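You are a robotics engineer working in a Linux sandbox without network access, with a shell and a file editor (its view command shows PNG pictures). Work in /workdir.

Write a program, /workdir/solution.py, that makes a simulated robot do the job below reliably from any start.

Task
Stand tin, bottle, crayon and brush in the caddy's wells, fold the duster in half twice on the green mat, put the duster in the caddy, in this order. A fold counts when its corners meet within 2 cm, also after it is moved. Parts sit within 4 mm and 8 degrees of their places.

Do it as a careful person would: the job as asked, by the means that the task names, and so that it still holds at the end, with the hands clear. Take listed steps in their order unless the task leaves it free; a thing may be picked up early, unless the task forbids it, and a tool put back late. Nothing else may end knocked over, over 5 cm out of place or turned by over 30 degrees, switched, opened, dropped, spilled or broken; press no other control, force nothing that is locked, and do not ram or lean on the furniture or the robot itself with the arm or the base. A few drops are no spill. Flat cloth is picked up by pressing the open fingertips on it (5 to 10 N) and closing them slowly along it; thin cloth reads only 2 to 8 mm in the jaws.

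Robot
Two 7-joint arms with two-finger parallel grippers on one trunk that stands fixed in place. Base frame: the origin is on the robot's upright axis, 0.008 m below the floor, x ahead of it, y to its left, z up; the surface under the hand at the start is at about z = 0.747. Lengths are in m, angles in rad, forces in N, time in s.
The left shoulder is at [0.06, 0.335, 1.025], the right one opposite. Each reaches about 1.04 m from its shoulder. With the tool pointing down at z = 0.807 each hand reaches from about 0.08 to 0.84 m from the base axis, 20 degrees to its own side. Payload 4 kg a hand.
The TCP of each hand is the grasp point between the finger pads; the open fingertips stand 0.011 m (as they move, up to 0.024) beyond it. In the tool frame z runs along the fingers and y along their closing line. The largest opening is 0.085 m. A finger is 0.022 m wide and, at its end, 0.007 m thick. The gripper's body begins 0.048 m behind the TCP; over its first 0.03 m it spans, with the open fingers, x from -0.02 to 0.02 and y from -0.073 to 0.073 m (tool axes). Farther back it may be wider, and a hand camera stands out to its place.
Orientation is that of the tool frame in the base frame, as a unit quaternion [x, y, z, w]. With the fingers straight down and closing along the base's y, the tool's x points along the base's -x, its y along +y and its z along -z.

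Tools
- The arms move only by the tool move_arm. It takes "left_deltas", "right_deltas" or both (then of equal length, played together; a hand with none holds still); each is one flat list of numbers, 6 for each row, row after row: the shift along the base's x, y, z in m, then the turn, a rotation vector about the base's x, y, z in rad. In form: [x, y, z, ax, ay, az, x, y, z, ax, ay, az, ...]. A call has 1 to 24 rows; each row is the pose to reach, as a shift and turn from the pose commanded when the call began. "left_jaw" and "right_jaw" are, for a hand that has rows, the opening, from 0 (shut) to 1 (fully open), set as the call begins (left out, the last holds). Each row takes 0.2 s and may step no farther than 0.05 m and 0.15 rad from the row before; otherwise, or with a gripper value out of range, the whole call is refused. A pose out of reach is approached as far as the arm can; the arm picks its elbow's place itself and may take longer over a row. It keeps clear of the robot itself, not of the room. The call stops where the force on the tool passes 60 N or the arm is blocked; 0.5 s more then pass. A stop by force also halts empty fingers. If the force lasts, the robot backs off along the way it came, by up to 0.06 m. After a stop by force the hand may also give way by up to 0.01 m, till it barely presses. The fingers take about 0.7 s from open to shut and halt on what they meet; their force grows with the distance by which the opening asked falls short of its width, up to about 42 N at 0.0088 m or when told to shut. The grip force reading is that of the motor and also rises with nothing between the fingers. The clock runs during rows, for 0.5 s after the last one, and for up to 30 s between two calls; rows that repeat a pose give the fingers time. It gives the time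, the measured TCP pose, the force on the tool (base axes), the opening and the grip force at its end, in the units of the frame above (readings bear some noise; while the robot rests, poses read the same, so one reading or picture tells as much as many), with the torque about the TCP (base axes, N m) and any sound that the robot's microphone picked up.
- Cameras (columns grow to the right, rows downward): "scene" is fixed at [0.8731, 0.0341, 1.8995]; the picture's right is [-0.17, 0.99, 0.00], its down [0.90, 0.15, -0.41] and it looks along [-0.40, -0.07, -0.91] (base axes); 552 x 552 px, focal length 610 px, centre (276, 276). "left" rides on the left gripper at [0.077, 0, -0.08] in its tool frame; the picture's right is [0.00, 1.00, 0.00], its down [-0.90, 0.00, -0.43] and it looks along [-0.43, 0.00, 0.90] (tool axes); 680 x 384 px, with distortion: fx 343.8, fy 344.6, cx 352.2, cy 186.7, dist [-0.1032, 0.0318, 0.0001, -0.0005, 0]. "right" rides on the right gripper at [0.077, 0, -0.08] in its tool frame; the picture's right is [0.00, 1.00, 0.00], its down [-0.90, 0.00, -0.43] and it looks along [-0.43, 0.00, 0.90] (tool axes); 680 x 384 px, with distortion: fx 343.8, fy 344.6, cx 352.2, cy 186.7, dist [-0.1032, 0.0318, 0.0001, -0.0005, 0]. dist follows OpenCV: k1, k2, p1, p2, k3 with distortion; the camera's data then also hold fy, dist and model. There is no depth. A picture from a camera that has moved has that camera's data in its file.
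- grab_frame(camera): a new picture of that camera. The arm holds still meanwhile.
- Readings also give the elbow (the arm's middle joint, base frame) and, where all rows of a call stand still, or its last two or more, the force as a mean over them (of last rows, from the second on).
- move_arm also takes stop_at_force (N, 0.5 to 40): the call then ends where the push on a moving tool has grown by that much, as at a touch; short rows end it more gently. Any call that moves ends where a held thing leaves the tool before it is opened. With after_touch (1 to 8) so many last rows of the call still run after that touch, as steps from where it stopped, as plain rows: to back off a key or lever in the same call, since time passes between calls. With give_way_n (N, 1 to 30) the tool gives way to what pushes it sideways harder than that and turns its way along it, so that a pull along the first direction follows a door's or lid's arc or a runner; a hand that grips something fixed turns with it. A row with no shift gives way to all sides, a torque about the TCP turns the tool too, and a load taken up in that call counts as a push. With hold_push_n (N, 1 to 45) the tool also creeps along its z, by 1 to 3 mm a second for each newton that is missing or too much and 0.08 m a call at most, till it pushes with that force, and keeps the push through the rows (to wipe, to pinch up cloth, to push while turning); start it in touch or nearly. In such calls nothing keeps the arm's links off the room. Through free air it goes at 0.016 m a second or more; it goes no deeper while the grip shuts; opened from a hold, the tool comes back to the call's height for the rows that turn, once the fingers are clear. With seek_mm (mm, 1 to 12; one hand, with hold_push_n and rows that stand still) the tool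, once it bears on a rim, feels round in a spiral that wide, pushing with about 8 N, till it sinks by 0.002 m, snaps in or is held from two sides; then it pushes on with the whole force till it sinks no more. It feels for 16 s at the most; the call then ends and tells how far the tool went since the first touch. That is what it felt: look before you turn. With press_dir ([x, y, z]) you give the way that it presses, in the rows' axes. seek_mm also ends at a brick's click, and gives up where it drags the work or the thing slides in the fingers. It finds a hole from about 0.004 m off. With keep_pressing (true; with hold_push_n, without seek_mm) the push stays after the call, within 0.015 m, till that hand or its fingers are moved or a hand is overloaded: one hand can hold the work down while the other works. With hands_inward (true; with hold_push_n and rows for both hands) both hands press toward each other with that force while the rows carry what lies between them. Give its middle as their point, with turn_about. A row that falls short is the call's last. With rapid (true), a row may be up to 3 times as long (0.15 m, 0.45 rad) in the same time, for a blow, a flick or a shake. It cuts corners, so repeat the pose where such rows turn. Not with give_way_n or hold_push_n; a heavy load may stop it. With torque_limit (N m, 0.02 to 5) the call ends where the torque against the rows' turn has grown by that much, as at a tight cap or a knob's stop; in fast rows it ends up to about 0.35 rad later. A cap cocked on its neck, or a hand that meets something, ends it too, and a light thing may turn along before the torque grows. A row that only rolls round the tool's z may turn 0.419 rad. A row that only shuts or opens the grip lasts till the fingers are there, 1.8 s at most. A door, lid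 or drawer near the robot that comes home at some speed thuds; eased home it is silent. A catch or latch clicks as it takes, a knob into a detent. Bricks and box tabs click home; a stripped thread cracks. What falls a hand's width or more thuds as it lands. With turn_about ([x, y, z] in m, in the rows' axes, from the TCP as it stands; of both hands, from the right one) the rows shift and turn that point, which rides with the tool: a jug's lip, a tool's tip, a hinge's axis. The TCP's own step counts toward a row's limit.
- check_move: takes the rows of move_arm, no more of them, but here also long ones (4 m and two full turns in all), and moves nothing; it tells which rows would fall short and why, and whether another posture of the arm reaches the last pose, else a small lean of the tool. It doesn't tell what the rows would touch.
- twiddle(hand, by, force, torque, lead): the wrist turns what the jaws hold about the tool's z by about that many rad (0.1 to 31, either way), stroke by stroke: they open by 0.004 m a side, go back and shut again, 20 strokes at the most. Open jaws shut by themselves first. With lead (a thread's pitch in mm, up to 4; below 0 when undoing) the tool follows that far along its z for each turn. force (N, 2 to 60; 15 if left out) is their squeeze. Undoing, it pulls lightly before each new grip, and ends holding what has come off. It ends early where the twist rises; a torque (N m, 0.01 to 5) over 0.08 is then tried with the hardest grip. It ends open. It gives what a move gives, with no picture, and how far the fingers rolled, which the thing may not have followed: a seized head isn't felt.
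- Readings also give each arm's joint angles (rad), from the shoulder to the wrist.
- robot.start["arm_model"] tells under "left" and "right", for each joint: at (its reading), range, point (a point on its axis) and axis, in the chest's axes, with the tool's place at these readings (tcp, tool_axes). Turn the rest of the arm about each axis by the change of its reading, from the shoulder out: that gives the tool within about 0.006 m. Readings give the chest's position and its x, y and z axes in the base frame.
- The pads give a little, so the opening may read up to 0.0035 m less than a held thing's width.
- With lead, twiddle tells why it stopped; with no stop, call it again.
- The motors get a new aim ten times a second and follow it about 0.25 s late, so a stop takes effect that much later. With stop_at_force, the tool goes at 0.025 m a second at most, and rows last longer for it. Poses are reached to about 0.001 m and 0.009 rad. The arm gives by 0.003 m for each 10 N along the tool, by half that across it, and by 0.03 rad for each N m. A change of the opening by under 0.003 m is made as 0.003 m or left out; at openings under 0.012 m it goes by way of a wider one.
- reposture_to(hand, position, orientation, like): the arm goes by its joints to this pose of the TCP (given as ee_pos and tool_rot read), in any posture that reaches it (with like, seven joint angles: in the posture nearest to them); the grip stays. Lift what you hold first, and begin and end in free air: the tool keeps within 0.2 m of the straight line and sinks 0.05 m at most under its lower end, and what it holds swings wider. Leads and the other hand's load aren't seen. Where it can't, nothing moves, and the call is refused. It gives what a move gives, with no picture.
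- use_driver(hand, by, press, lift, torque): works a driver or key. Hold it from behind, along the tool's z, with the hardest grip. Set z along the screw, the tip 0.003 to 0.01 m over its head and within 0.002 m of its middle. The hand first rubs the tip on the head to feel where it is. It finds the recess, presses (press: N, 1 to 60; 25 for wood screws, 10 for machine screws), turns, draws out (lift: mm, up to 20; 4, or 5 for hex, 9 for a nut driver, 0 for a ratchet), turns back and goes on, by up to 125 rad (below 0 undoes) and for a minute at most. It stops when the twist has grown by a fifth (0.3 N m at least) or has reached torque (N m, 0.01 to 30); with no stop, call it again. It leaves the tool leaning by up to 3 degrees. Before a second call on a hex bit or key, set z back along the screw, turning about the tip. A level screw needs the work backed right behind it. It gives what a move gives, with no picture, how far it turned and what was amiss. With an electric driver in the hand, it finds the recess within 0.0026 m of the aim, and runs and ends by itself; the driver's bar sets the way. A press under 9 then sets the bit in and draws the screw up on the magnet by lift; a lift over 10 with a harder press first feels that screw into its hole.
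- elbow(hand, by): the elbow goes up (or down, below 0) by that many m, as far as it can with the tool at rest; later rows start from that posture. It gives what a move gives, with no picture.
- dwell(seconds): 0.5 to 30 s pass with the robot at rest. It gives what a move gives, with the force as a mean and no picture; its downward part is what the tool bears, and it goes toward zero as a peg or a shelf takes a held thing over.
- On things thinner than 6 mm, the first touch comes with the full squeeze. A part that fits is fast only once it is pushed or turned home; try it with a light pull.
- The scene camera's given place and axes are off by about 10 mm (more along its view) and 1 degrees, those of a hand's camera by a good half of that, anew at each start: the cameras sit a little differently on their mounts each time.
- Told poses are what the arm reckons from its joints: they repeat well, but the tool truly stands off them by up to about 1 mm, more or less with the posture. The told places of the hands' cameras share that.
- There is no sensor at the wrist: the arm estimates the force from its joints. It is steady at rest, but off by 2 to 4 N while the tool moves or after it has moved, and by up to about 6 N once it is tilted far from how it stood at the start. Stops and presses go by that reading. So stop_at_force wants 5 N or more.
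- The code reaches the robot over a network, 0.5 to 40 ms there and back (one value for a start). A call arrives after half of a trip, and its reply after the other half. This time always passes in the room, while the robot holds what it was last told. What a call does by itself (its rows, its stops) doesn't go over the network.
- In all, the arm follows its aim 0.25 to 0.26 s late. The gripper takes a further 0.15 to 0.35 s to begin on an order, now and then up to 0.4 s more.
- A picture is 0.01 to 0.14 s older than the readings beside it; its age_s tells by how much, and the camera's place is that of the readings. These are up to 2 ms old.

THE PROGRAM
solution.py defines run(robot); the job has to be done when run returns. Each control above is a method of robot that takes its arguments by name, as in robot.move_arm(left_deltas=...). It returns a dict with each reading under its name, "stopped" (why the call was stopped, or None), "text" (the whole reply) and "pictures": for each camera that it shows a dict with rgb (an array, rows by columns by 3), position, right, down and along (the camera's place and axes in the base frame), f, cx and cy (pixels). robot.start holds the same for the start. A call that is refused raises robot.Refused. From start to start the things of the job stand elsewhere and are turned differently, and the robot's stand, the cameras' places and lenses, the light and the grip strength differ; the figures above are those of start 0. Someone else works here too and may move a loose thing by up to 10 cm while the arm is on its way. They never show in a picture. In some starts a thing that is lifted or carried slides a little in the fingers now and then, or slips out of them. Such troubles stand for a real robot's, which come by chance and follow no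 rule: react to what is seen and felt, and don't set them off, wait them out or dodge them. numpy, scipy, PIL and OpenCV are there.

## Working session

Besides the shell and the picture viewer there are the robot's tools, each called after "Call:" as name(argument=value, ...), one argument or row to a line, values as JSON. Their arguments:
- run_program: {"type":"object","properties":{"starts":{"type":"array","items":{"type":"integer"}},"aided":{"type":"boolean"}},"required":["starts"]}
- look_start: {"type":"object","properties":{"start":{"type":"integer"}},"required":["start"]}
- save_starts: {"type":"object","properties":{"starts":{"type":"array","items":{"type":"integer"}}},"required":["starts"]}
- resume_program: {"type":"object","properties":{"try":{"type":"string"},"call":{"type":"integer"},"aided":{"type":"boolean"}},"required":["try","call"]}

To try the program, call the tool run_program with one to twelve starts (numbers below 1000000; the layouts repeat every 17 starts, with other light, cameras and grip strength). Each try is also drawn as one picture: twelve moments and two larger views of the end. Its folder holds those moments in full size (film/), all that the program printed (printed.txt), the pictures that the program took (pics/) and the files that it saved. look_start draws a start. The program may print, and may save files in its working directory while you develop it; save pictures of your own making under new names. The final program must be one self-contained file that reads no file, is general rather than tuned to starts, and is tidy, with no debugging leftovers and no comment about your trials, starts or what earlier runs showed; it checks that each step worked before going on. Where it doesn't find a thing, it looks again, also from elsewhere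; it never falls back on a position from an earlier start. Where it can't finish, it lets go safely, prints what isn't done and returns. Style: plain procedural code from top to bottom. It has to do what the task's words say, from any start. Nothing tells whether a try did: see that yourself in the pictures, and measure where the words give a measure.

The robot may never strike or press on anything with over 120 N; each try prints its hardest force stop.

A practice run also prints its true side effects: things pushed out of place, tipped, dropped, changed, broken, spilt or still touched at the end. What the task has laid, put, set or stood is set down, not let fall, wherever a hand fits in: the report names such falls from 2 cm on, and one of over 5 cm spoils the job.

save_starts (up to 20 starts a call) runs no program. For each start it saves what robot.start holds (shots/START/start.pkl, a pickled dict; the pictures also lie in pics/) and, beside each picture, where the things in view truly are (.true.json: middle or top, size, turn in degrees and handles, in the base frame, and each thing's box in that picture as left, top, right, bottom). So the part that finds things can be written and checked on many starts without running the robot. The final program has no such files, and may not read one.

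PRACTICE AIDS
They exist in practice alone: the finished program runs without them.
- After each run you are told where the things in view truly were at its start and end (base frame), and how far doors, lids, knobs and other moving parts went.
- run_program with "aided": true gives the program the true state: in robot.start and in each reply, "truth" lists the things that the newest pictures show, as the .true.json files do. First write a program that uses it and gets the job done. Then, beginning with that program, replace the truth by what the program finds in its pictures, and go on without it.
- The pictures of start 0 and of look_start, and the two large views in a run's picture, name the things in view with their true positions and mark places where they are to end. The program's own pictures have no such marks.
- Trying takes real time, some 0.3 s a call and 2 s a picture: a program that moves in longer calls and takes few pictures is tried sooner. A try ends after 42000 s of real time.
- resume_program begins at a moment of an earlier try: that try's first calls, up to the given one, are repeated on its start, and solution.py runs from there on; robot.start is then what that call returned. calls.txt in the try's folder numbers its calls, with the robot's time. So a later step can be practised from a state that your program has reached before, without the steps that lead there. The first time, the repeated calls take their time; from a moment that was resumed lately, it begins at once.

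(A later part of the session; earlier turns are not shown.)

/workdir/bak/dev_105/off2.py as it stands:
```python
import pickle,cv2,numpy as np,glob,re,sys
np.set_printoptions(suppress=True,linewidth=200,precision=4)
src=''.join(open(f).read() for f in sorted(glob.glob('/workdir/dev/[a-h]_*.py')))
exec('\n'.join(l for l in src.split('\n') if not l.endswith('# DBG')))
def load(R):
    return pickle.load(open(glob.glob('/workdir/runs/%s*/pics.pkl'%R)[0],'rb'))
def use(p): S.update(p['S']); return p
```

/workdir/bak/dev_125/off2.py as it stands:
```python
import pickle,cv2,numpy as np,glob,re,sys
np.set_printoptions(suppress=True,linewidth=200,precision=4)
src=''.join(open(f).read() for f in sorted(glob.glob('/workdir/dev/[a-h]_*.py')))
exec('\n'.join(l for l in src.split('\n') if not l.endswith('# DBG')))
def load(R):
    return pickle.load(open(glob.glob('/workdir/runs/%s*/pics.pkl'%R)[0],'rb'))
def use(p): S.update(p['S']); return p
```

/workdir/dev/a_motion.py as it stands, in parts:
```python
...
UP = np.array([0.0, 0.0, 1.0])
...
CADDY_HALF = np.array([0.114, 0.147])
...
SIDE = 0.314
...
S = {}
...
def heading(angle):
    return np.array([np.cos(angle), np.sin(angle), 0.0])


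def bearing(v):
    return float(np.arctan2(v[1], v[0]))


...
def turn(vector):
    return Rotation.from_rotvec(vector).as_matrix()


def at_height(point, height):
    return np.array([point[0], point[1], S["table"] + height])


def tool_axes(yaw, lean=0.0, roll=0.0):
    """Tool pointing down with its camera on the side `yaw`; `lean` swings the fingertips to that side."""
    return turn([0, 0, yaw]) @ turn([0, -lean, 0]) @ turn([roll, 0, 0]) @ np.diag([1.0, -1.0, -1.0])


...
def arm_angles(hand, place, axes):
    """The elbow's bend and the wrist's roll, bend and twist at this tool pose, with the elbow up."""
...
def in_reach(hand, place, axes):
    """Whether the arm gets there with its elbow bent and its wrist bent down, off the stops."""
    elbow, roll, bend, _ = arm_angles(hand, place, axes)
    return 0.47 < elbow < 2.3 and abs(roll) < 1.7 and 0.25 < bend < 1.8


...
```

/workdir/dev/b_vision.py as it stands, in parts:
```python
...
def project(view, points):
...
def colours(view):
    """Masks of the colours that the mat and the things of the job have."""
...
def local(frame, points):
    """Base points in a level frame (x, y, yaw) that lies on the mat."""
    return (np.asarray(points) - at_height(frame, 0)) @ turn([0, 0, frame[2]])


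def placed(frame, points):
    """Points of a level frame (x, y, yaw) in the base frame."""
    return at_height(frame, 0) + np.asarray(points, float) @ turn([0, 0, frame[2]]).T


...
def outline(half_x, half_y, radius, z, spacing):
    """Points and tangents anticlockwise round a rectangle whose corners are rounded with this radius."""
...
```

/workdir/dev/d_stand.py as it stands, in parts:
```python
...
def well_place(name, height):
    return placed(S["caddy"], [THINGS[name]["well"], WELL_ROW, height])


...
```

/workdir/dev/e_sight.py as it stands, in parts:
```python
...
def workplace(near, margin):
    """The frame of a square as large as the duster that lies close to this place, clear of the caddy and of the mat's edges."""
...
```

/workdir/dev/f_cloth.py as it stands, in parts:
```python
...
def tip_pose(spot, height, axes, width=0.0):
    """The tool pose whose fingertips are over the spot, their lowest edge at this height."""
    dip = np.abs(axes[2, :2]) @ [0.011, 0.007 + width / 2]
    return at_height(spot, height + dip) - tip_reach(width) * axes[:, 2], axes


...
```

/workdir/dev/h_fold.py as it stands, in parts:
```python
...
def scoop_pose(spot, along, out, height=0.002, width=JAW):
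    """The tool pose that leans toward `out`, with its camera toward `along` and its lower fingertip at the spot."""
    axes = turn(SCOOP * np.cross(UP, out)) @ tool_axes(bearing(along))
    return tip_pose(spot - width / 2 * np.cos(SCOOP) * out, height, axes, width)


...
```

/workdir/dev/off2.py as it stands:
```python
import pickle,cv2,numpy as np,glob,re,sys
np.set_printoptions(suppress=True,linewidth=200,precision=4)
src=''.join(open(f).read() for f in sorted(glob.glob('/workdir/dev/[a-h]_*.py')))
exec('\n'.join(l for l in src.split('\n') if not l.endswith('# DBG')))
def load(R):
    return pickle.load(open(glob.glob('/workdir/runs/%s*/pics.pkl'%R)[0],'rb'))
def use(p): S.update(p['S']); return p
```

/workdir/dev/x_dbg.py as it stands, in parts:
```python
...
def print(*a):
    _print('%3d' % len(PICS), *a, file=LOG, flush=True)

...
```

```bash
cd /workdir && grep -h "seated? brush" runs/1{05,10,13,25}_*/log.txt | awk '{print $4,$5,$6}' | sort -k3 -n | head -12 | tr '\n' ';'; echo; for t in tin bottle crayon; do grep -h "seated? $t" runs/1{05,10,13,25}_*/log.txt | awk '$4>0.6{print $4,$5,$6}' | sort -k3 -n | head -6 | tr '\n' ';'; echo; done; cat > /tmp/a.py <<'EOF'
exec(open('/workdir/dev/off2.py').read())
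P=load('125_start182'); ims=[]
for i in (41,46,47):
    p=use(P[i-1]); c=project(p,well_place('brush',0.044) if i>41 else at_height([.576,.114],.032))
    a=cv2.getRectSubPix(p['rgb'],(200,200),tuple(map(float,c))); print(cv2.cvtColor(a[90:110,90:110].astype(np.float32)/255,cv2.COLOR_RGB2HSV).mean((0,1)))
    m=cv2.getRectSubPix(colours(p)['tan'].astype(np.uint8)*255,(200,200),tuple(map(float,c)))
    ims+=[a,np.dstack([m]*3)]
cv2.imwrite('/workdir/dev/t.png',cv2.resize(np.hstack(ims),None,fx=1.5,fy=1.5)[...,::-1])
for R in ('125_start175','125_start183'):
    last=None
    for i,p in enumerate(load(R)):
        for t in p['truth'] or []:
            if t['name']=='scrap tray':
                if last!=t['centre']: print(R,i+1,p['t'],p['tag'],t['centre'],t.get('size'),t.get('yaw'),'prev seen',k if last else None)
                last=t['centre']; k=i+1
    print(p['S']['mat'],p['S']['work'])
EOF
python3 /tmp/a.py
```

```text
0.32 0.05 0.0;0.4 0.08 0.0;0.49 0.08 0.0;0.52 0.08 0.0;0.74 0.17 0.0;0.76 0.2 0.0;0.76 0.22 0.0;0.9 0.28 0.0;1.0 0.69 0.15;1.0 0.72 0.28;0.98 0.59 0.54;0.89 0.97 1.0;
0.65 0.25 0.0;0.99 0.28 0.0;1.0 0.28 0.0;1.0 0.28 0.0;1.0 0.28 0.0;1.0 0.28 0.0;
0.89 0.42 1.0;0.9 0.27 1.0;0.9 0.48 1.0;0.92 0.46 1.0;0.92 0.46 1.0;0.92 0.49 1.0;
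0.85 0.45 1.0;0.86 0.15 1.0;0.88 0.12 1.0;0.88 0.3 1.0;0.88 0.62 1.0;0.91 0.21 1.0;
[47.2367  0.4192  0.997 ]
[57.9792  0.3123  0.9976]
[58.2362  0.273   0.9964]
125_start175 1 6.7 learn_bench<run<<module> [0.535, 0.375, 0.761] [0.095, 0.15, 0.022] -92.0 prev seen None
125_start175 60 409.7 corner_of<trace_hem<fold_again [0.564, 0.334, 0.761] [0.095, 0.15, 0.022] -92.0 prev seen 59
125_start175 61 412.1 corner_on_pad<trace_hem<fold_again [0.619, 0.361, 0.761] [0.095, 0.15, 0.022] -92.0 prev seen 60
125_start175 63 426.5 snap<oc<fold_again [0.619, 0.352, 0.761] [0.095, 0.15, 0.022] -92.0 prev seen 62
[ 0.7323 -0.1269 -0.0393] [ 0.614   0.0709 -0.0393]
125_start183 3 11.8 look_from<locate_caddy<learn_bench [0.458, 0.391, 0.757] [0.095, 0.15, 0.022] -90.0 prev seen None
125_start183 85 548.0 corner_of<trace_hem<fold_again [0.489, 0.353, 0.757] [0.095, 0.15, 0.022] -91.0 prev seen 84
125_start183 86 550.3 corner_on_pad<trace_hem<fold_again [0.545, 0.375, 0.757] [0.095, 0.15, 0.022] -90.0 prev seen 85
125_start183 88 563.4 snap<oc<fold_again [0.546, 0.376, 0.757] [0.095, 0.15, 0.022] -90.0 prev seen 87
[ 0.6722 -0.1058 -0.0131] [ 0.5487  0.0888 -0.0131]
```

View /workdir/dev/t.png

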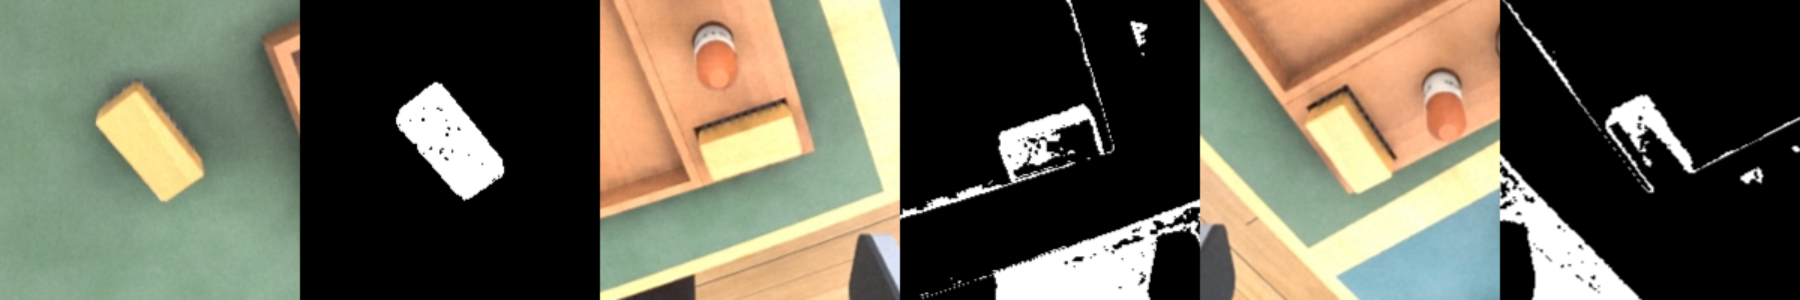

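```bash
cd /workdir && grep -E "^(57|58|59|60) .* left" runs/125_start175/moves.txt | cut -c1-150; cat > /tmp/a.py <<'EOF'
exec(open('/workdir/dev/off2.py').read())
P=load('125_start175'); Q=load('125_start183')
for p in (P[56],Q[81]): print([t['own_corners'] for t in p['truth'] if t['name']=='duster'])
cv2.imwrite('/workdir/dev/t.png',np.vstack([np.hstack([P[i-1]['rgb'] for i in (57,60)]),np.hstack([Q[i-1]['rgb'] for i in (82,85)])])[...,::-1])
L=pickle.load(open('/workdir/dev/layouts.pkl','rb')); print(type(L), L[0] if not isinstance(L,dict) else list(L.items())[0])
EOF
python3 /tmp/a.py
```

```text
57 385.2 left [0.5837, 0.3741, 0.9408] [-0.7, 0.8, -0.4, 1.3, -0.4, 1.3, 0.4] [1.9, -1.3, -3.0] 0.0853
59 406.4 left [0.5686, 0.2844, 0.8902] [-0.6, 0.8, -0.5, 1.6, -0.5, 1.0, 0.4] [1.8, -0.1, -1.0] 0.0853
59 409.7 left [0.6049, 0.2083, 0.7937] [-0.4, 1.0, -0.5, 1.6, -0.5, 0.7, 0.5] [0.4, -1.5, 4.0] 0.0853
60 412.1 left [0.6596, 0.2355, 0.7947] [-0.4, 1.1, -0.4, 1.3, -0.5, 0.9, 0.4] [-0.9, -2.1, 5.4] 0.0853
[[[0.714, -0.044, 0.75], [0.675, 0.265, 0.753], [0.674, 0.271, 0.75], [0.713, -0.039, 0.75]]]
[[[0.66, -0.021, 0.747], [0.661, -0.018, 0.747], [0.617, 0.287, 0.749], [0.615, 0.288, 0.747]]]
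<class 'dict'> (4, {'mat': array([0.6867, 0.0526, 0.2138]), 'caddy': array([ 0.7429, -0.2097,  1.6392]), 'work': array([0.5425, 0.1227, 0.2138]), 'table': np.float64(0.7404636479149832)})
```

View /workdir/dev/t.png

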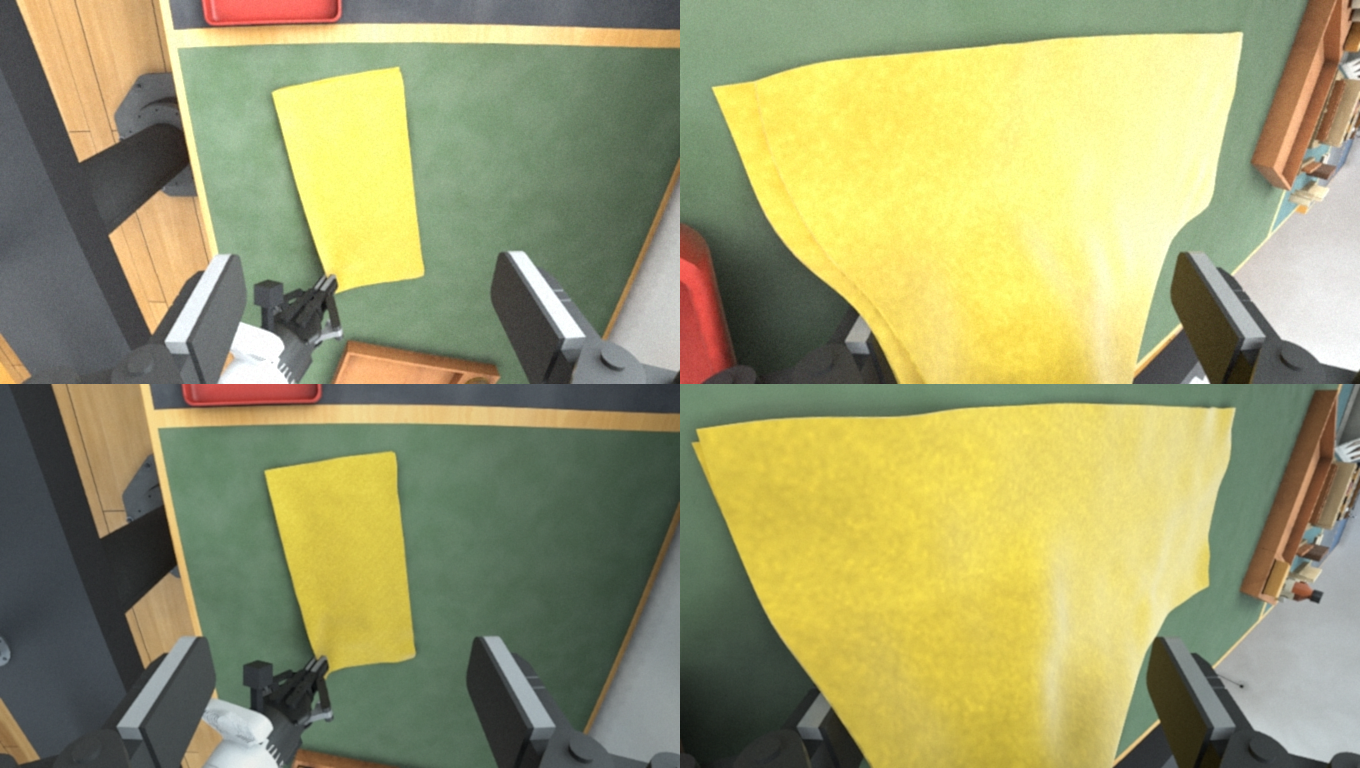

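```bash
cd /workdir && cat > /tmp/a.py <<'EOF'
exec(open('/workdir/dev/off2.py').read())
L=pickle.load(open('/workdir/dev/layouts.pkl','rb'))
for R in glob.glob('/workdir/runs/1[012][035]_*'):
    k=int(R.split('start')[1])%17
    if k not in L and len(glob.glob(R[:18]+'*'))>5:
        s=load(R[14:])[15]['S']; L[k]={n:s[n] for n in ('mat','caddy','table')}
pickle.dump(L,open('/workdir/dev/layouts.pkl','wb'))
for k in sorted(L):
    S.update(L[k])
    rim = local(S["mat"], placed(S["caddy"], outline(*CADDY_HALF, 0, 0, 0.01)[0]))
    for margin in (0.075,):
        c=at_height(workplace([0.56,0.19,0],margin),0); crease=-heading(bearing(c+[0.2,0,0])); way=np.cross(UP,crease)
        P=lambda a,b: c+a*crease+b*way
        f=lambda h,p: '%s(%s)'%('ok' if in_reach(h,*p) else 'NO',' '.join('%.1f'%x for x in arm_angles(h,*p)[:3]))
        lax=lambda angle: turn((0.6 * np.cos(angle) + 0.15) * np.cross(way, UP)) @ tool_axes(bearing(-crease))
        print(k,'room %.3f'%(0.42-rim[:,1].max()-SIDE),c[:2].round(3),'rel %.0f'%np.degrees(bearing(-crease)-S['mat'][2]),
          'scoop',f('left',scoop_pose(P(-.07,-.145),-crease,-way)),'down',f('left',tip_pose(P(-.07,.15),.005,lax(3.14))),
          'Rleft',f('right',scoop_pose(P(.065,-.14),-way,crease)),'Rright',f('right',scoop_pose(P(.065,.14),way,crease)))
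EOF
python3 /tmp/a.py
```

```text
0 room 0.266 [0.559 0.163] rel 13 scoop ok(1.6 -1.0 1.0) down NO(0.0 0.3 1.9) Rleft ok(1.1 -1.1 0.7) Rright NO(2.0 -2.2 0.5)
1 room 0.318 [0.56 0.19] rel 7 scoop ok(1.6 -0.9 1.0) down NO(0.0 0.3 1.9) Rleft ok(1.0 -1.0 0.7) Rright NO(1.9 -2.1 0.5)
2 room 0.256 [0.562 0.175] rel 4 scoop ok(1.6 -0.9 1.0) down NO(0.0 0.3 1.9) Rleft ok(1.1 -1.0 0.7) Rright NO(1.9 -2.2 0.5)
3 room 0.178 [0.558 0.127] rel 11 scoop ok(1.6 -1.0 1.0) down NO(0.0 0.3 1.9) Rleft ok(1.2 -1.1 0.7) Rright NO(2.0 -2.2 0.5)
4 room 0.241 [0.56 0.19] rel 2 scoop ok(1.6 -0.9 1.0) down NO(0.0 0.3 1.9) Rleft ok(1.0 -1.0 0.7) Rright NO(1.9 -2.1 0.5)
5 room 0.167 [0.614 0.067] rel 7 scoop ok(1.2 -0.9 1.1) down NO(0.0 0.3 1.9) Rleft ok(1.3 -1.1 0.7) Rright NO(2.0 -2.3 0.5)
6 room 0.302 [0.61  0.105] rel 10 scoop ok(1.3 -0.9 1.1) down NO(0.0 0.3 1.9) Rleft ok(1.2 -1.1 0.7) Rright NO(2.0 -2.2 0.5)
7 room 0.265 [0.574 0.035] rel 15 scoop ok(1.4 -0.9 1.0) down NO(0.0 0.3 1.9) Rleft ok(1.4 -1.2 0.7) Rright NO(2.2 -2.4 0.6)
8 room 0.300 [0.56 0.19] rel 11 scoop ok(1.6 -0.9 1.0) down NO(0.0 0.3 1.9) Rleft ok(1.0 -1.0 0.7) Rright NO(1.9 -2.1 0.5)
9 room 0.217 [0.564 0.174] rel -1 scoop ok(1.6 -0.9 1.0) down NO(0.0 0.3 1.9) Rleft ok(1.1 -1.0 0.7) Rright NO(1.9 -2.2 0.5)
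11 room 0.249 [0.56 0.19] rel 5 scoop ok(1.6 -0.9 1.0) down NO(0.0 0.3 1.9) Rleft ok(1.0 -1.0 0.7) Rright NO(1.9 -2.1 0.5)
12 room 0.165 [0.544 0.31 ] rel 15 scoop ok(1.6 -0.9 1.0) down NO(0.5 0.3 1.7) Rleft ok(0.6 -0.8 0.9) Rright NO(1.6 -1.7 0.4)
13 room 0.264 [0.558 0.086] rel 8 scoop ok(1.5 -1.0 1.0) down NO(0.0 0.3 1.9) Rleft ok(1.3 -1.2 0.7) Rright NO(2.1 -2.3 0.6)
14 room 0.237 [0.56 0.19] rel 17 scoop ok(1.6 -0.9 1.0) down NO(0.0 0.3 1.9) Rleft ok(1.0 -1.0 0.7) Rright NO(1.9 -2.1 0.5)
15 room 0.277 [0.589 0.068] rel 13 scoop ok(1.4 -0.9 1.0) down NO(0.0 0.3 1.9) Rleft ok(1.3 -1.2 0.7) Rright NO(2.1 -2.3 0.6)
16 room 0.305 [0.56 0.19] rel 11 scoop ok(1.6 -0.9 1.0) down NO(0.0 0.3 1.9) Rleft ok(1.0 -1.0 0.7) Rright NO(1.9 -2.1 0.5)
```

```bash
cd /workdir; ls dev; wc -l dev/[a-h]_*.py dev/z_run.py dev/x_dbg.py; cat dev/mk.sh; cat dev/a_motion.py dev/b_vision.py
```

```text
a_motion.py
b_vision.py
c_things.py
cal.pkl
chk.py
count
d_stand.py
e1.py
e2.py
e3.py
e_sight.py
f1.py
f_cloth.py
fan.py
full.py
g_air.py
g_spread.py
h_fold.py
held.pkl
hh.py
jaws.py
l.sh
last.sh
layouts.pkl
m0.png
m1.png
m2.png
meas.py
mk.sh
mont.py
off.py
off2.py
old_f_spread.txt
old_g_spread.txt
old_g_spread2.txt
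old_h_fold.txt
old_h_fold2.txt
q.sh
r.sh
rp
rp.py
s.py
sub.py
t.png
t1.py
t2.py
t3.py
t4.py
t5.py
t6.py
t7.py
t8.py
t9.py
tag.py
tile.py
v.sh
v2.py
w.sh
x_dbg.py
y1.py
y10.py
y11.py
y12.py
y13.py
y14.py
y15.py
y16.py
y17.py
y18.py
y19.py
y2.py
y20.py
y3.py
y4.py
y5.py
y6.py
y7.py
y8.py
y9.py
z_run.py
zoom.py
   272 dev/a_motion.py
   279 dev/b_vision.py
   197 dev/c_things.py
   411 dev/d_stand.py
   107 dev/e_sight.py
   166 dev/f_cloth.py
   170 dev/g_air.py
   111 dev/g_spread.py
   270 dev/h_fold.py
    35 dev/z_run.py
   115 dev/x_dbg.py
  2133 total
#!/bin/bash
cd /workdir; rm -rf dev/count; mkdir dev/count; cat dev/[a-h]_*.py dev/x_dbg.py ${1:-dev/z_run.py} > solution.py; python3 -m py_compile solution.py; python3 dev/chk.py; date
import cv2
import numpy as np
from scipy import ndimage
from scipy.optimize import least_squares
from scipy.spatial.transform import Rotation

HANDS = ("left", "right")
SHOULDER = {"left": np.array([0.06, 0.335, 1.025]), "right": np.array([0.06, -0.335, 1.025])}
SENSE = {"left": -1.0, "right": 1.0}
UP = np.array([0.0, 0.0, 1.0])
JAW = 0.085
UPPER_ARM, FOREARM, WRIST_BACK = 0.4208, 0.3143, 0.3095

TABLE_GUESS = 0.745
MAT_HALF = np.array([0.338, 0.42])
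CADDY_HALF = np.array([0.114, 0.147])
CADDY_TOP, WELL_FLOOR, TRAY_FLOOR = 0.026, 0.012, 0.005
TRAY, TRAY_HALF = np.array([0.0, -0.033, 0.0]), 0.108
WELL_ROW = 0.114
SIDE = 0.314
PINCH = 0.034
ONE_LAYER, TWO_LAYERS = 0.0005, 0.0012
SCOOP, STOOP, LEVEL = 0.75, 0.9, 1.55
HANG, HANGING_YAWS = 0.66, (-1.75, -1.12, -0.5, 0.12, 0.75)
ROUNDS = 40
PRESS = dict(hold_push_n=7, press_dir=[0, 0, -1])

# well: its place along the caddy's row; rim: that well's outline; core: half the rectangle that the
# profile is swept round; profile: (height, radius, colour of the band that begins there), from the foot up.
THINGS = {
    "tin": dict(well=-0.0797, rim=(0, 0, 0.025), core=(0, 0), profile=[
        (0, 0.0231, "metal"), (0.003, 0.0241, "yellow"), (0.0178, 0.0239, "metal"), (0.0285, 0.0238, "metal")]),
    "bottle": dict(well=-0.0177, rim=(0, 0, 0.018), core=(0, 0), profile=[
        (0, 0.0168, "brown"), (0.0174, 0.0173, "white"), (0.0438, 0.0172, "brown"), (0.052, 0.0166, "brown"),
        (0.062, 0.0075, "brown"), (0.066, 0.010, "black"), (0.078, 0.010, "grey")]),
    "crayon": dict(well=0.0343, rim=(0, 0, 0.010), core=(0, 0), profile=[
        (0, 0.009, "orange"), (0.0169, 0.0093, "white"), (0.0414, 0.0092, "orange"), (0.057, 0.009, "orange"), (0.066, 0.0036, "orange")]),
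    "brush": dict(well=0.0903, rim=(0.013, 0.026, 0), core=(0.022, 0.009), profile=[
        (0, 0.0006, "black"), (0.0173, 0.003, "tan"), (0.032, 0.003, "tan")]),
}

S = {}


def unit(v):
    v = np.asarray(v, float)
    return v / (np.linalg.norm(v, axis=-1, keepdims=True) + 1e-12)


def heading(angle):
    return np.array([np.cos(angle), np.sin(angle), 0.0])


def bearing(v):
    return float(np.arctan2(v[1], v[0]))


def wrap(angle, period=2 * np.pi):
    return (angle + period / 2) % period - period / 2


def turn(vector):
    return Rotation.from_rotvec(vector).as_matrix()


def at_height(point, height):
    return np.array([point[0], point[1], S["table"] + height])


def tool_axes(yaw, lean=0.0, roll=0.0):
    """Tool pointing down with its camera on the side `yaw`; `lean` swings the fingertips to that side."""
    return turn([0, 0, yaw]) @ turn([0, -lean, 0]) @ turn([roll, 0, 0]) @ np.diag([1.0, -1.0, -1.0])


def tip_reach(width):
    """How far the fingertips stand beyond the TCP at this opening."""
    return np.sqrt(0.0575 ** 2 - (width / 2 - 0.0055) ** 2) - 0.033


def tool_pose(hand):
    return np.array(S["now"][hand + "_ee_pos"]), Rotation.from_quat(S["now"][hand + "_tool_rot"]).as_matrix()


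def opening(hand):
    return S["now"][hand + "_gripper_width"]


def split_turn(axes):
    """The yaw of the tool and the swing that takes it out of the vertical."""
    swing = np.cross(-UP, axes[:, 2])
    swing = unit(swing) * np.arctan2(np.linalg.norm(swing), -axes[2, 2])
    return bearing(turn(-swing) @ axes[:, 0]), swing


def wrist_yaw(hand):
    """The tool's yaw, counted on through the turns that the last joint has made."""
    yaw = split_turn(tool_pose(hand)[1])[0]
    joints = S["now"][hand + "_joint angles"]
    rough = bearing(tool_pose(hand)[0] - SHOULDER[hand]) + SENSE[hand] * (joints[6] + 0.25)
    return rough + wrap(yaw - rough)


def is_at(hand, place, axes):
    now, held = tool_pose(hand)
    return np.linalg.norm(now - place) < 0.008 and np.abs(held - axes).max() < 0.05


def waymarks(hand, path):
    """The hand's pose and those of the path as (x, y, z, yaw, swing), the yaw taking the way round that the wrist allows."""
    place, axes = tool_pose(hand)
    marks = [np.r_[place, wrist_yaw(hand), split_turn(axes)[1]]]
    for place, axes in path:
        yaw, swing = split_turn(axes)
        middle = bearing(place - SHOULDER[hand]) + SENSE[hand] * 0.25
        change = wrap(yaw - marks[-1][3])
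        marks.append(np.r_[place, marks[-1][3] + change if abs(change) < 0.3 else middle + wrap(yaw - middle), swing])
    return marks


def pose_at(mark):
    return mark[:3], turn(mark[4:]) @ tool_axes(mark[3])


def move(speed=0.2, jaws=None, wait=0, **named):
    """Take each named hand through its list of (position, axes); other names go to move_arm as they are.

    Tells whether the hands got there."""
    paths = {hand: named.pop(hand) for hand in HANDS if hand in named}
    begin = {hand: tool_pose(hand) for hand in paths}
    keys = {hand: waymarks(hand, path) for hand, path in paths.items()}
    rows = {hand: [] for hand in paths}
    for leg in range(len(next(iter(paths.values())))):
        steps = {hand: keys[hand][leg + 1] - keys[hand][leg] for hand in paths}
        count = max(max(np.linalg.norm(d[:3]) / (0.2 * speed), (abs(d[3]) + np.linalg.norm(d[4:])) / 0.14) for d in steps.values())
        count = max(1, int(np.ceil(count)))
        for hand in paths:
            rows[hand] += [keys[hand][leg] + steps[hand] * i / count for i in range(1, count + 1)]
    for hand in paths:
        rows[hand] += [keys[hand][-1]] * wait
        rows[hand] = [pose_at(mark) for mark in rows[hand]]
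    for first in range(0, len(rows[hand]), 24):
        call = dict(named)
        for hand in paths:
            part = rows[hand][first:first + 24]
            call[hand + "_deltas"] = [float(v) for place, axes in part for v in
                                      np.r_[place - begin[hand][0], Rotation.from_matrix(axes @ begin[hand][1].T).as_rotvec()]]
            begin[hand] = part[-1]
            if jaws and hand in jaws:
                call[hand + "_jaw"] = float(np.clip(jaws[hand] / JAW, 0, 1))
        S["now"] = S["robot"].move_arm(**call)
        trace(paths)  # DBG
        pressing = "hold_push_n" in named
        if S["now"]["stopped"] or not (pressing or all(is_at(hand, *begin[hand]) for hand in paths)):
            [say('  !stop' if S["now"]["stopped"] else '  !short %s' % begin[hand][0].round(3), hand) for hand in paths if (sys._getframe(1).f_code.co_name != 'pinch' if not S["now"]["stopped"] else 'as was asked' not in S["now"]["stopped"])]  # DBG
            return False
    return True


def go(hand, place, axes, width=None, **options):
    return move(jaws=None if width is None else {hand: width}, **{hand: [(place, axes)]}, **options)


def shift(hand, by, **options):
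    place, axes = tool_pose(hand)
    return go(hand, place + by, axes, **options)


def set_jaw(hand, width, wait=4, **options):
    return shift(hand, 0.0, width=width, wait=wait, **options)


def arm_angles(hand, place, axes):
    """The elbow's bend and the wrist's roll, bend and twist at this tool pose, with the elbow up."""
    to_wrist = place - WRIST_BACK * axes[:, 2] - SHOULDER[hand]
    length, out = np.linalg.norm(to_wrist), bearing(to_wrist)
    elbow = np.arccos(np.clip((length ** 2 - UPPER_ARM ** 2 - FOREARM ** 2) / (2 * UPPER_ARM * FOREARM), -1, 1))
    slope = np.arcsin(to_wrist[2] / length) - np.arcsin(UPPER_ARM * np.sin(elbow) / length)
    forearm, side = np.cos(slope) * heading(out) + np.sin(slope) * UP, heading(out + np.pi / 2)
    hinge = unit(np.cross(forearm, axes[:, 2]))
    return (elbow, np.arctan2(np.cross(side, hinge) @ forearm, side @ hinge), np.arccos(forearm @ axes[:, 2]),
            np.arctan2(axes[:, 0] @ hinge, axes[:, 0] @ np.cross(axes[:, 2], hinge)))


def in_reach(hand, place, axes):
    """Whether the arm gets there with its elbow bent and its wrist bent down, off the stops."""
    elbow, roll, bend, _ = arm_angles(hand, place, axes)
    return 0.47 < elbow < 2.3 and abs(roll) < 1.7 and 0.25 < bend < 1.8


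def outward(hand, place, lean):
    """The swing that leans the fingertips away from this hand's shoulder."""
    return turn(lean * np.cross(heading(bearing(place - SHOULDER[hand])), UP))


def reaching(hand, place, axes):
    """These axes, leaned outward or inward as little as lets the arm reach the place."""
    leaned = [outward(hand, place, lean) @ axes for lean in sorted(np.arange(-8, 18) * 0.05, key=abs)]
    return next((each for each in leaned if in_reach(hand, place, each)), axes)


def viewpoint(hand, target, distance, yaw=None, lean=0.0):
    """A tool pose from which the hand's camera sees the target clear of the fingers."""
    yaw = bearing(target - SHOULDER[hand]) if yaw is None else yaw
    for more in sorted(np.arange(-6, 18) * 0.05, key=lambda each: abs(each - lean) + (each > 0.84)):
        axes = outward(hand, target, more) @ tool_axes(yaw)
        place = target - axes @ (np.array([0.077, 0, -0.08]) + distance * unit([-0.33, 0, 0.944]))
        place[2] = max(place[2], S["table"] + 0.135)
        if in_reach(hand, place, axes):
            break
    return place, axes


def is_cramped(hand):
    """Whether the arm has drifted into a posture with its elbow down or its wrist bent over."""
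    joints = S["now"][hand + "_joint angles"]
    return joints[5] < 0.1 or max(abs(joints[2]), abs(joints[4])) > 1.9


def reposture(hand, place, axes, like=None):
    """Go to a pose by the joints, into the posture nearest to `like`, else into that with the elbow up and the wrist bent down."""
    out = bearing(place - SHOULDER[hand])
    like = like or [SENSE[hand] * out, 0.8, 0.0, 1.2, 0.0, 1.1, SENSE[hand] * wrap(split_turn(axes)[0] - out) - 0.25]
    try:
        S["now"] = S["robot"].reposture_to(hand=hand, position=place.tolist(), like=like,
                                           orientation=Rotation.from_matrix(axes).as_quat().tolist())
        say('  !reposture', hand); trace([hand])  # DBG
    except S["robot"].Refused:
        print('  !reposture refused', sys.exc_info()[1])  # DBG
        pass


def travel(hand, place, axes, width=None):
    """Take an empty hand to a pose by a way over all that stands on the mat."""
    now, held = tool_pose(hand)
    clear = S["table"] + 0.135
    if now[2] < clear - 0.005:
        go(hand, at_height(now, 0.135), reaching(hand, at_height(now, 0.135), held))
    over = np.array([place[0], place[1], max(place[2], clear)])
    if is_cramped(hand) or not go(hand, over, axes, width, speed=0.24, wait=1) and not S["now"]["stopped"]:
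        reposture(hand, over + 0.04 * UP, axes)
        return go(hand, place, axes, width, wait=1)
    return is_at(hand, place, axes) or go(hand, place, axes, wait=1)


def travel_both(poses, width):
    """Take both empty hands to their poses at once, so that neither stands in the other's way."""
    low = {hand: at_height(tool_pose(hand)[0], 0.135) for hand in HANDS if tool_pose(hand)[0][2] < S["table"] + 0.13}
    if low:
        move(**{hand: [(place, reaching(hand, place, tool_pose(hand)[1]))] for hand, place in low.items()})
    if any(map(is_cramped, HANDS)) or not move(speed=0.24, jaws={hand: width for hand in HANDS}, wait=1, **{hand: [poses[hand]] for hand in HANDS}):
        park("left")
        for hand in HANDS[::-1]:
            travel(hand, *poses[hand], width)


def settle(hand, place, axes):
    """Bring the hand to a pose close by as exactly as it reads."""
    for _ in range(3):
        go(hand, place, axes, speed=0.08, wait=2)
        if np.linalg.norm((tool_pose(hand)[0] - place)[:2]) < 0.0004:
            break


def park(hand):
    """Put a hand out of the other's way."""
    place, axes = at_height([0.30, -0.56 * SENSE[hand]], 0.32), tool_axes(0.0)
    if not is_at(hand, place, axes):
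        travel(hand, place, axes, JAW)


def other_hand(hand):
    return HANDS[hand == "left"]


# ---------------------------------------------------------------- pictures

def look(camera):
    """A new picture, with the pose of the hand that took it."""
    reply = S["robot"].grab_frame(camera=camera)
    view = dict(reply["pictures"][camera], camera=camera)
    view["hands"] = {hand: tool_pose(hand) + (opening(hand),) for hand in HANDS}
    keep(view, reply)  # DBG
    return view


def camera_pose(view):
    """The camera's place and axes (as rows), corrected for how it sits on its mount."""
    mount = S["mount"][view["camera"]]
    axes = np.array([view["right"], view["down"], view["along"]])
    return view["position"] + mount[:3] @ axes, turn(mount[3:]).T @ axes


def lens(view):
    matrix = np.array([[view["f"], 0, view["cx"] - 0.5], [0, view.get("fy", view["f"]), view["cy"] - 0.5], [0, 0, 1]])
    return matrix, np.array(view.get("dist", np.zeros(5)), float)


def project(view, points):
    place, axes = camera_pose(view)
    matrix, (k1, k2, p1, p2, k3) = lens(view)
    local = (np.asarray(points) - place) @ axes.T
    depth = np.maximum(local[..., 2], 0.005)
    x, y = np.clip(local[..., 0] / depth, -3, 3), np.clip(local[..., 1] / depth, -3, 3)
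    r = x * x + y * y
    bulge = 1 + r * (k1 + r * (k2 + r * k3))
    return np.stack([matrix[0, 2] + matrix[0, 0] * (x * bulge + 2 * p1 * x * y + p2 * (r + 2 * x * x)),
                     matrix[1, 2] + matrix[1, 1] * (y * bulge + 2 * p2 * x * y + p1 * (r + 2 * y * y))], -1)


def sample(image, pixels):
    """The image's values at these pixels, zero outside it."""
    grid = np.asarray(pixels, np.float32)
    flat = grid.reshape(-1, 2)
    padded = np.pad(flat, ((0, -len(flat) % 1024), (0, 0))).reshape(-1, 1024, 2)
    values = cv2.remap(np.asarray(image, np.float32), padded, None, cv2.INTER_LINEAR)
    return values.reshape((-1,) + image.shape[2:])[:len(flat)].reshape(grid.shape[:-1] + image.shape[2:])


def finger_parts(width):
    """The gripper as convex pieces, in tool axes."""
    tip, inner = tip_reach(width), width / 2
    levels = [(0.011, inner, inner + 0.008, tip), (0.011, inner, inner + 0.016, tip - 0.016), (0.012, inner, inner + 0.018, tip - 0.036)]
    links = [(0.015, inner, inner + 0.034, tip - 0.036), (0.02, inner, inner + 0.036, tip - 0.045), (0.02, 0.0, 0.073, -0.07), (0.02, 0.0, 0.073, -0.08)]
    return [np.array([[sx * x, side * y, z] for x, y0, y1, z in part for sx in (-1, 1) for y in (y0, y1)])
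            for side in (-1, 1) for part in (levels, links)]


def unhidden(view):
    """1 where no gripper stands in the way in this picture."""
    if "unhidden" not in view:
        hidden = np.zeros(view["rgb"].shape[:2], np.uint8)
        for hand, (place, axes, width) in view["hands"].items():
            parts = finger_parts(width)
            if hand != view["camera"]:
                parts += [np.array([[x, y, z] for x in (-0.045, 0.095) for y in (-0.05, 0.05) for z in (-0.07, -0.36)])]
            for part in parts:
                points = place + part @ axes.T
                if hand == view["camera"] or ((points - view["position"]) @ view["along"]).min() > 0.02:
                    cv2.fillConvexPoly(hidden, cv2.convexHull(project(view, points).astype(np.int32)), 1)
        view["unhidden"] = 1.0 - cv2.dilate(hidden, np.ones((9, 9))).astype(np.float32)
    return view["unhidden"]


def colours(view):
    """Masks of the colours that the mat and the things of the job have."""
    if "colours" not in view:
        rgb = cv2.GaussianBlur(view["rgb"].astype(np.float32) / 255, (0, 0), 0.7)
        hue, sat, value = cv2.split(cv2.cvtColor(rgb, cv2.COLOR_RGB2HSV))
        hue = np.where(hue > 330, hue - 360, hue)
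        green = (hue > 80) & (hue < 168) & (sat > 0.1)
        level = np.median(value[green]) if green.sum() > 2000 else 0.5
        view["colours"] = {
            "green": green & (value > 0.3 * level),
            "yellow": (hue > 41) & (hue < 72) & ((sat > 0.45) | (sat > 0.15) & (value > 1.3 * level)),
            "cloth": (hue > 38) & (hue < 70) & (sat > 0.15),
            "tan": np.where(value < 0.99, (hue > 29) & (hue < 46), (hue > 31) & (hue < 58)) & (sat > 0.28) & (value > 0.9 * level),
            "caddy": (hue > 10) & (hue < 33) & (sat > 0.25),
            "brown": (hue > 2) & (hue < 36) & (sat > 0.3) & (value < 1.2 * level),
            "orange": (hue > 5) & (hue < 28) & (sat > 0.35) & (value > 0.85 * level),
            "white": (sat < 0.22) & (value > 1.15 * level) & ~(green & (value < 1.5 * level)) | (sat < 0.1) & (value > 0.9 * level),
            "grey": (sat < 0.35) & ~green,
            "black": (value < 0.9 * level) & (sat < 0.42) & ~green | (value < 0.35 * level)}
        view["colours"]["metal"] = view["colours"]["white"] | view["colours"]["grey"] & (value > 0.8 * level)
    return view["colours"]


def level_grid(centre, half, step, height):
    """A square of points at this height over the mat; rows run along x, columns along y."""
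    offsets = np.arange(-half, half, step)
    x, y = np.meshgrid(centre[0] + offsets, centre[1] + offsets, indexing="ij")
    return np.stack([x, y, np.full_like(x, S["table"] + height)], -1)


def colour_map(views, colour, grid):
    """For each grid point, the share of the views that show it in this colour, and whether any shows it."""
    hits, seen = 0.0, 0.0
    for view in views:
        pixels = project(view, grid)
        hits = hits + sample(colours(view)[colour] * unhidden(view), pixels)
        seen = seen + sample(unhidden(view), pixels)
    return hits / np.maximum(seen, 0.5), seen > 0.5


def largest_patch(mask):
    labels, count = ndimage.label(mask)
    return labels == 1 + np.argmax(np.bincount(labels.ravel())[1:]) if count else np.zeros(mask.shape, bool)


def local(frame, points):
    """Base points in a level frame (x, y, yaw) that lies on the mat."""
    return (np.asarray(points) - at_height(frame, 0)) @ turn([0, 0, frame[2]])


def placed(frame, points):
    """Points of a level frame (x, y, yaw) in the base frame."""
    return at_height(frame, 0) + np.asarray(points, float) @ turn([0, 0, frame[2]]).T


def find_edges(image, pixels, normals, reach, falling=False):
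    """The clearest colour step within `reach` pixels along each normal, and its size."""
    offsets = np.arange(-reach - 1.5, reach + 1.51, 0.5)
    across = normals[:, None] * offsets[:, None]
    along = normals[:, None, ::-1] * [1, -1]
    profile = sum(sample(image, pixels[:, None] + across + k * along) for k in (-1, 0, 1)) / 3
    steps = profile[:, :-4] - profile[:, 4:]
    steps = steps if falling else np.linalg.norm(steps, axis=-1)
    offsets = offsets[2:-2]
    peaks = (steps[:, 1:-1] >= steps[:, :-2]) & (steps[:, 1:-1] >= steps[:, 2:])
    liking = np.sqrt(np.maximum(steps[:, 1:-1], 0)) * peaks * np.exp(-0.5 * (offsets[1:-1] / reach) ** 2)
    best, each = 1 + liking.argmax(1), np.arange(len(pixels))
    before, size, after = steps[each, best - 1], steps[each, best], steps[each, best + 1]
    fine = np.clip(0.25 * (after - before) / np.maximum(2 * size - before - after, 1e-3), -0.25, 0.25)
    return pixels + normals * (offsets[best] + fine)[:, None], size * (liking.max(1) > 0)


def picture_normals(view, points, tangents):
    """Where the points fall in the picture, and the direction to the right of their tangents there."""
    pixels = project(view, points)
    return pixels, unit(project(view, points + 0.0005 * tangents) - pixels)[:, ::-1] * [-1, 1]


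# ---------------------------------------------------------------- mat, caddy and cameras

def outline(half_x, half_y, radius, z, spacing):
    """Points and tangents anticlockwise round a rectangle whose corners are rounded with this radius."""
    points, tangents = [], []
    for quarter, (sx, sy) in enumerate([(1, 1), (-1, 1), (-1, -1), (1, -1)]):
        corner = np.array([sx * half_x, sy * half_y, z])
        count = int(np.ceil(radius * np.pi / 2 / spacing))
        for angle in (quarter + (np.arange(count) + 0.5) / max(count, 1)) * np.pi / 2:
            points.append(corner + radius * heading(angle))
            tangents.append(heading(angle + np.pi / 2))
        length = 2 * (half_y if quarter % 2 else half_x)
        count = int(length / spacing)
        for part in (np.arange(count) + 0.5) / max(count, 1):
            tangents.append(heading((quarter + 2) * np.pi / 2))
            points.append(corner + radius * heading((quarter + 1) * np.pi / 2) + part * length * tangents[-1])
    return np.array(points), np.array(tangents)


def caddy_edges():
    """The edges of the caddy's top face, each with the face on the left of its tangent."""
    points, tangents = outline(*CADDY_HALF, 0, CADDY_TOP, 0.008)
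    holes = [(TRAY, outline(TRAY_HALF, TRAY_HALF, 0, CADDY_TOP, 0.008))]
    holes += [([thing["well"], WELL_ROW, 0], outline(*thing["rim"], CADDY_TOP, 0.003)) for thing in THINGS.values()]
    return (np.vstack([points] + [rim[0] + centre for centre, rim in holes]),
            np.vstack([tangents] + [-rim[1] for _, rim in holes]))


def match_caddy(view, frame, search):
    """The caddy's edges in this picture, sought up to `search` pixels from where the frame puts them."""
    points, tangents = caddy_edges()
    pixels, normals = picture_normals(view, placed(frame, points), tangents @ turn([0, 0, frame[2]]).T)
    red = view["rgb"][..., 0].astype(np.float32)
    soft = cv2.GaussianBlur(red, (0, 0), 1.2)
    slopes = np.dstack(np.gradient(soft)[::-1]) * unhidden(view)[..., None]
    arms = pixels - np.median(pixels, 0)
    steps = np.arange(-search, search + 1, 2.0)
    shifts = np.stack(np.meshgrid(steps, steps), -1).reshape(-1, 1, 2)
    warps = [(0, 0)] if search < 15 else [(grow, twist) for grow in (-0.06, -0.03, 0, 0.03, 0.06) for twist in (-0.015, 0.015)]
    best = -1.0
    for grow, twist in warps:
        warped = pixels + grow * arms + twist * arms[:, ::-1] * [-1, 1]
        scores = np.clip(-(sample(slopes, warped[::2] + shifts) * normals[::2]).sum(-1), 0, 6).sum(1)
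        if scores.max() > best:
            best, guess = scores.max(), warped + shifts[scores.argmax()]
    x, y = np.clip(arms / 200, -3, 3).T
    one, zero = np.ones_like(x), np.zeros_like(x)
    flow = np.array([[one, zero, x, y, zero, zero, x * x, x * y], [zero, one, zero, zero, x, y, x * y, y * y]]).transpose(2, 0, 1)
    lever = (normals[:, :, None] * flow).sum(1)
    for reach in (5, 3, 2, 2):
        seen = (sample(unhidden(view), guess + 4 * normals) > 0.99) & (sample(unhidden(view), guess - 4 * normals) > 0.99)
        found, size = find_edges(red, guess, normals, reach, falling=True)
        errors = ((found - guess) * normals).sum(1)
        weights = seen * (size > 7) / (1 + (3 * errors / reach) ** 2)
        guess = guess + flow @ np.linalg.solve(lever.T @ (weights[:, None] * lever) + 0.1 * np.eye(8), lever.T @ (weights * errors))
    good = seen & (size > 7) & (np.abs(errors) < 1.0)
    return dict(view=view, points=points[good], pixels=found[good], normals=normals[good], share=good.sum() / max(seen.sum(), 60))


def edge_errors(matches, frame):
    return np.concatenate([((project(m["view"], placed(frame, m["points"])) - m["pixels"]) * m["normals"]).sum(1) for m in matches])


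def fit_caddy(view, frame, search):
    """The caddy's frame from its edges in this picture, and the share of them that was found."""
    match = match_caddy(view, frame, search)
    if len(match["points"]) > 20:
        frame = least_squares(lambda f: edge_errors([match], f), frame, loss="soft_l1", x_scale=0.005).x
    return frame, match["share"]


def calibrate(views, frame, felt=None):
    """Work out the cameras' mounts, the mat's height (unless it was felt) and the caddy's frame from these pictures of the caddy."""
    cameras = sorted({view["camera"] for view in views})

    def misfit(values, matches):
        S["table"] = felt or values[3]
        S["mount"].update(zip(cameras, values[4:].reshape(-1, 6)))
        return np.r_[edge_errors(matches, values), values[4:] / np.tile(np.repeat([0.005, 0.009], 3), len(cameras)) * 2]

    values = np.concatenate([frame, [S["table"]]] + [S["mount"][camera] for camera in cameras])
    for search in (36, 16, 4):
        matches = [match for match in (match_caddy(view, values, search) for view in views) if match["share"] > 0.6]
        if len(matches) < 3:
            return None
        values = least_squares(misfit, values, args=(matches,), loss="soft_l1", f_scale=2.0, x_scale=0.005).x
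        spread = np.median(np.abs(misfit(values, matches)))
    return values[:3] if spread < 0.6 and len(matches) >= len(views) - 1 else None


def rough_caddy(views):
    """The caddy's frame, but for a half turn, as that of a patch of its colour and size with green round it."""
    grid = level_grid(S["mat"], 0.6, 0.004, 0.02)
    on_mat = (np.abs(local(S["mat"], grid)[..., :2]) < MAT_HALF + 0.01).all(-1)
    wood = (colour_map(views, "caddy", grid)[0] * on_mat - colour_map(views, "green", grid)[0]).astype(np.float32)
    best = (0.0, None)
    for yaw in np.radians(np.arange(0, 180, 2)):
        out = (np.abs(local([0, 0, yaw], level_grid([0, 0], 0.22, 0.004, 0))[..., :2]) - CADDY_HALF).max(-1)
        pattern = (out < 0) * (0.3 + (out > -0.02)) - (out > 0.004) * (out < 0.024)
        scores = cv2.filter2D(wood, -1, (pattern / np.abs(pattern).sum()).astype(np.float32), borderType=cv2.BORDER_CONSTANT)
        if scores.max() > max(best[0], 0.3):
            best = (scores.max(), np.r_[grid.reshape(-1, 3)[scores.argmax(), :2], yaw])
    return best[1]


def find_caddy(view):
    """The caddy's frame from a picture that shows it whole, or None."""
    rough = rough_caddy([view])
    if rough is None:
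        return None
    frame, share = max((fit_caddy(view, rough + [0, 0, half_turn], 20) for half_turn in (0, np.pi)), key=lambda fit: fit[1])
    return frame if share > 0.5 else None


def find_mat(views):
    """The mat's frame, from its near and its left edge: x points away from the robot."""
    grid = level_grid([0.6, 0.0], 0.9, 0.004, 0.0)
    share, seen = colour_map(views, "green", grid)
    patch = ndimage.binary_fill_holes(largest_patch(ndimage.binary_opening(share > 0.4, np.ones((4, 4)))))
    if patch.sum() < 10000:
        return None
    border = grid[patch & ndimage.binary_dilation(seen & ~patch)]

    def straightness(yaw):
        return sum((np.histogram(line, np.arange(-1.3, 1.3, 0.008))[0] ** 2.0).sum() for line in local([0, 0, yaw], border).T[:2])

    yaw = max(np.radians(np.arange(-44.75, 45, 0.5)), key=straightness)
    spread = local([0, 0, yaw], grid[patch])
    middle = placed([0, 0, yaw], [np.percentile(spread[:, 0], 0.2) + MAT_HALF[0], np.percentile(spread[:, 1], 99.8) - MAT_HALF[1], 0])
    return np.array([middle[0], middle[1], yaw])
```

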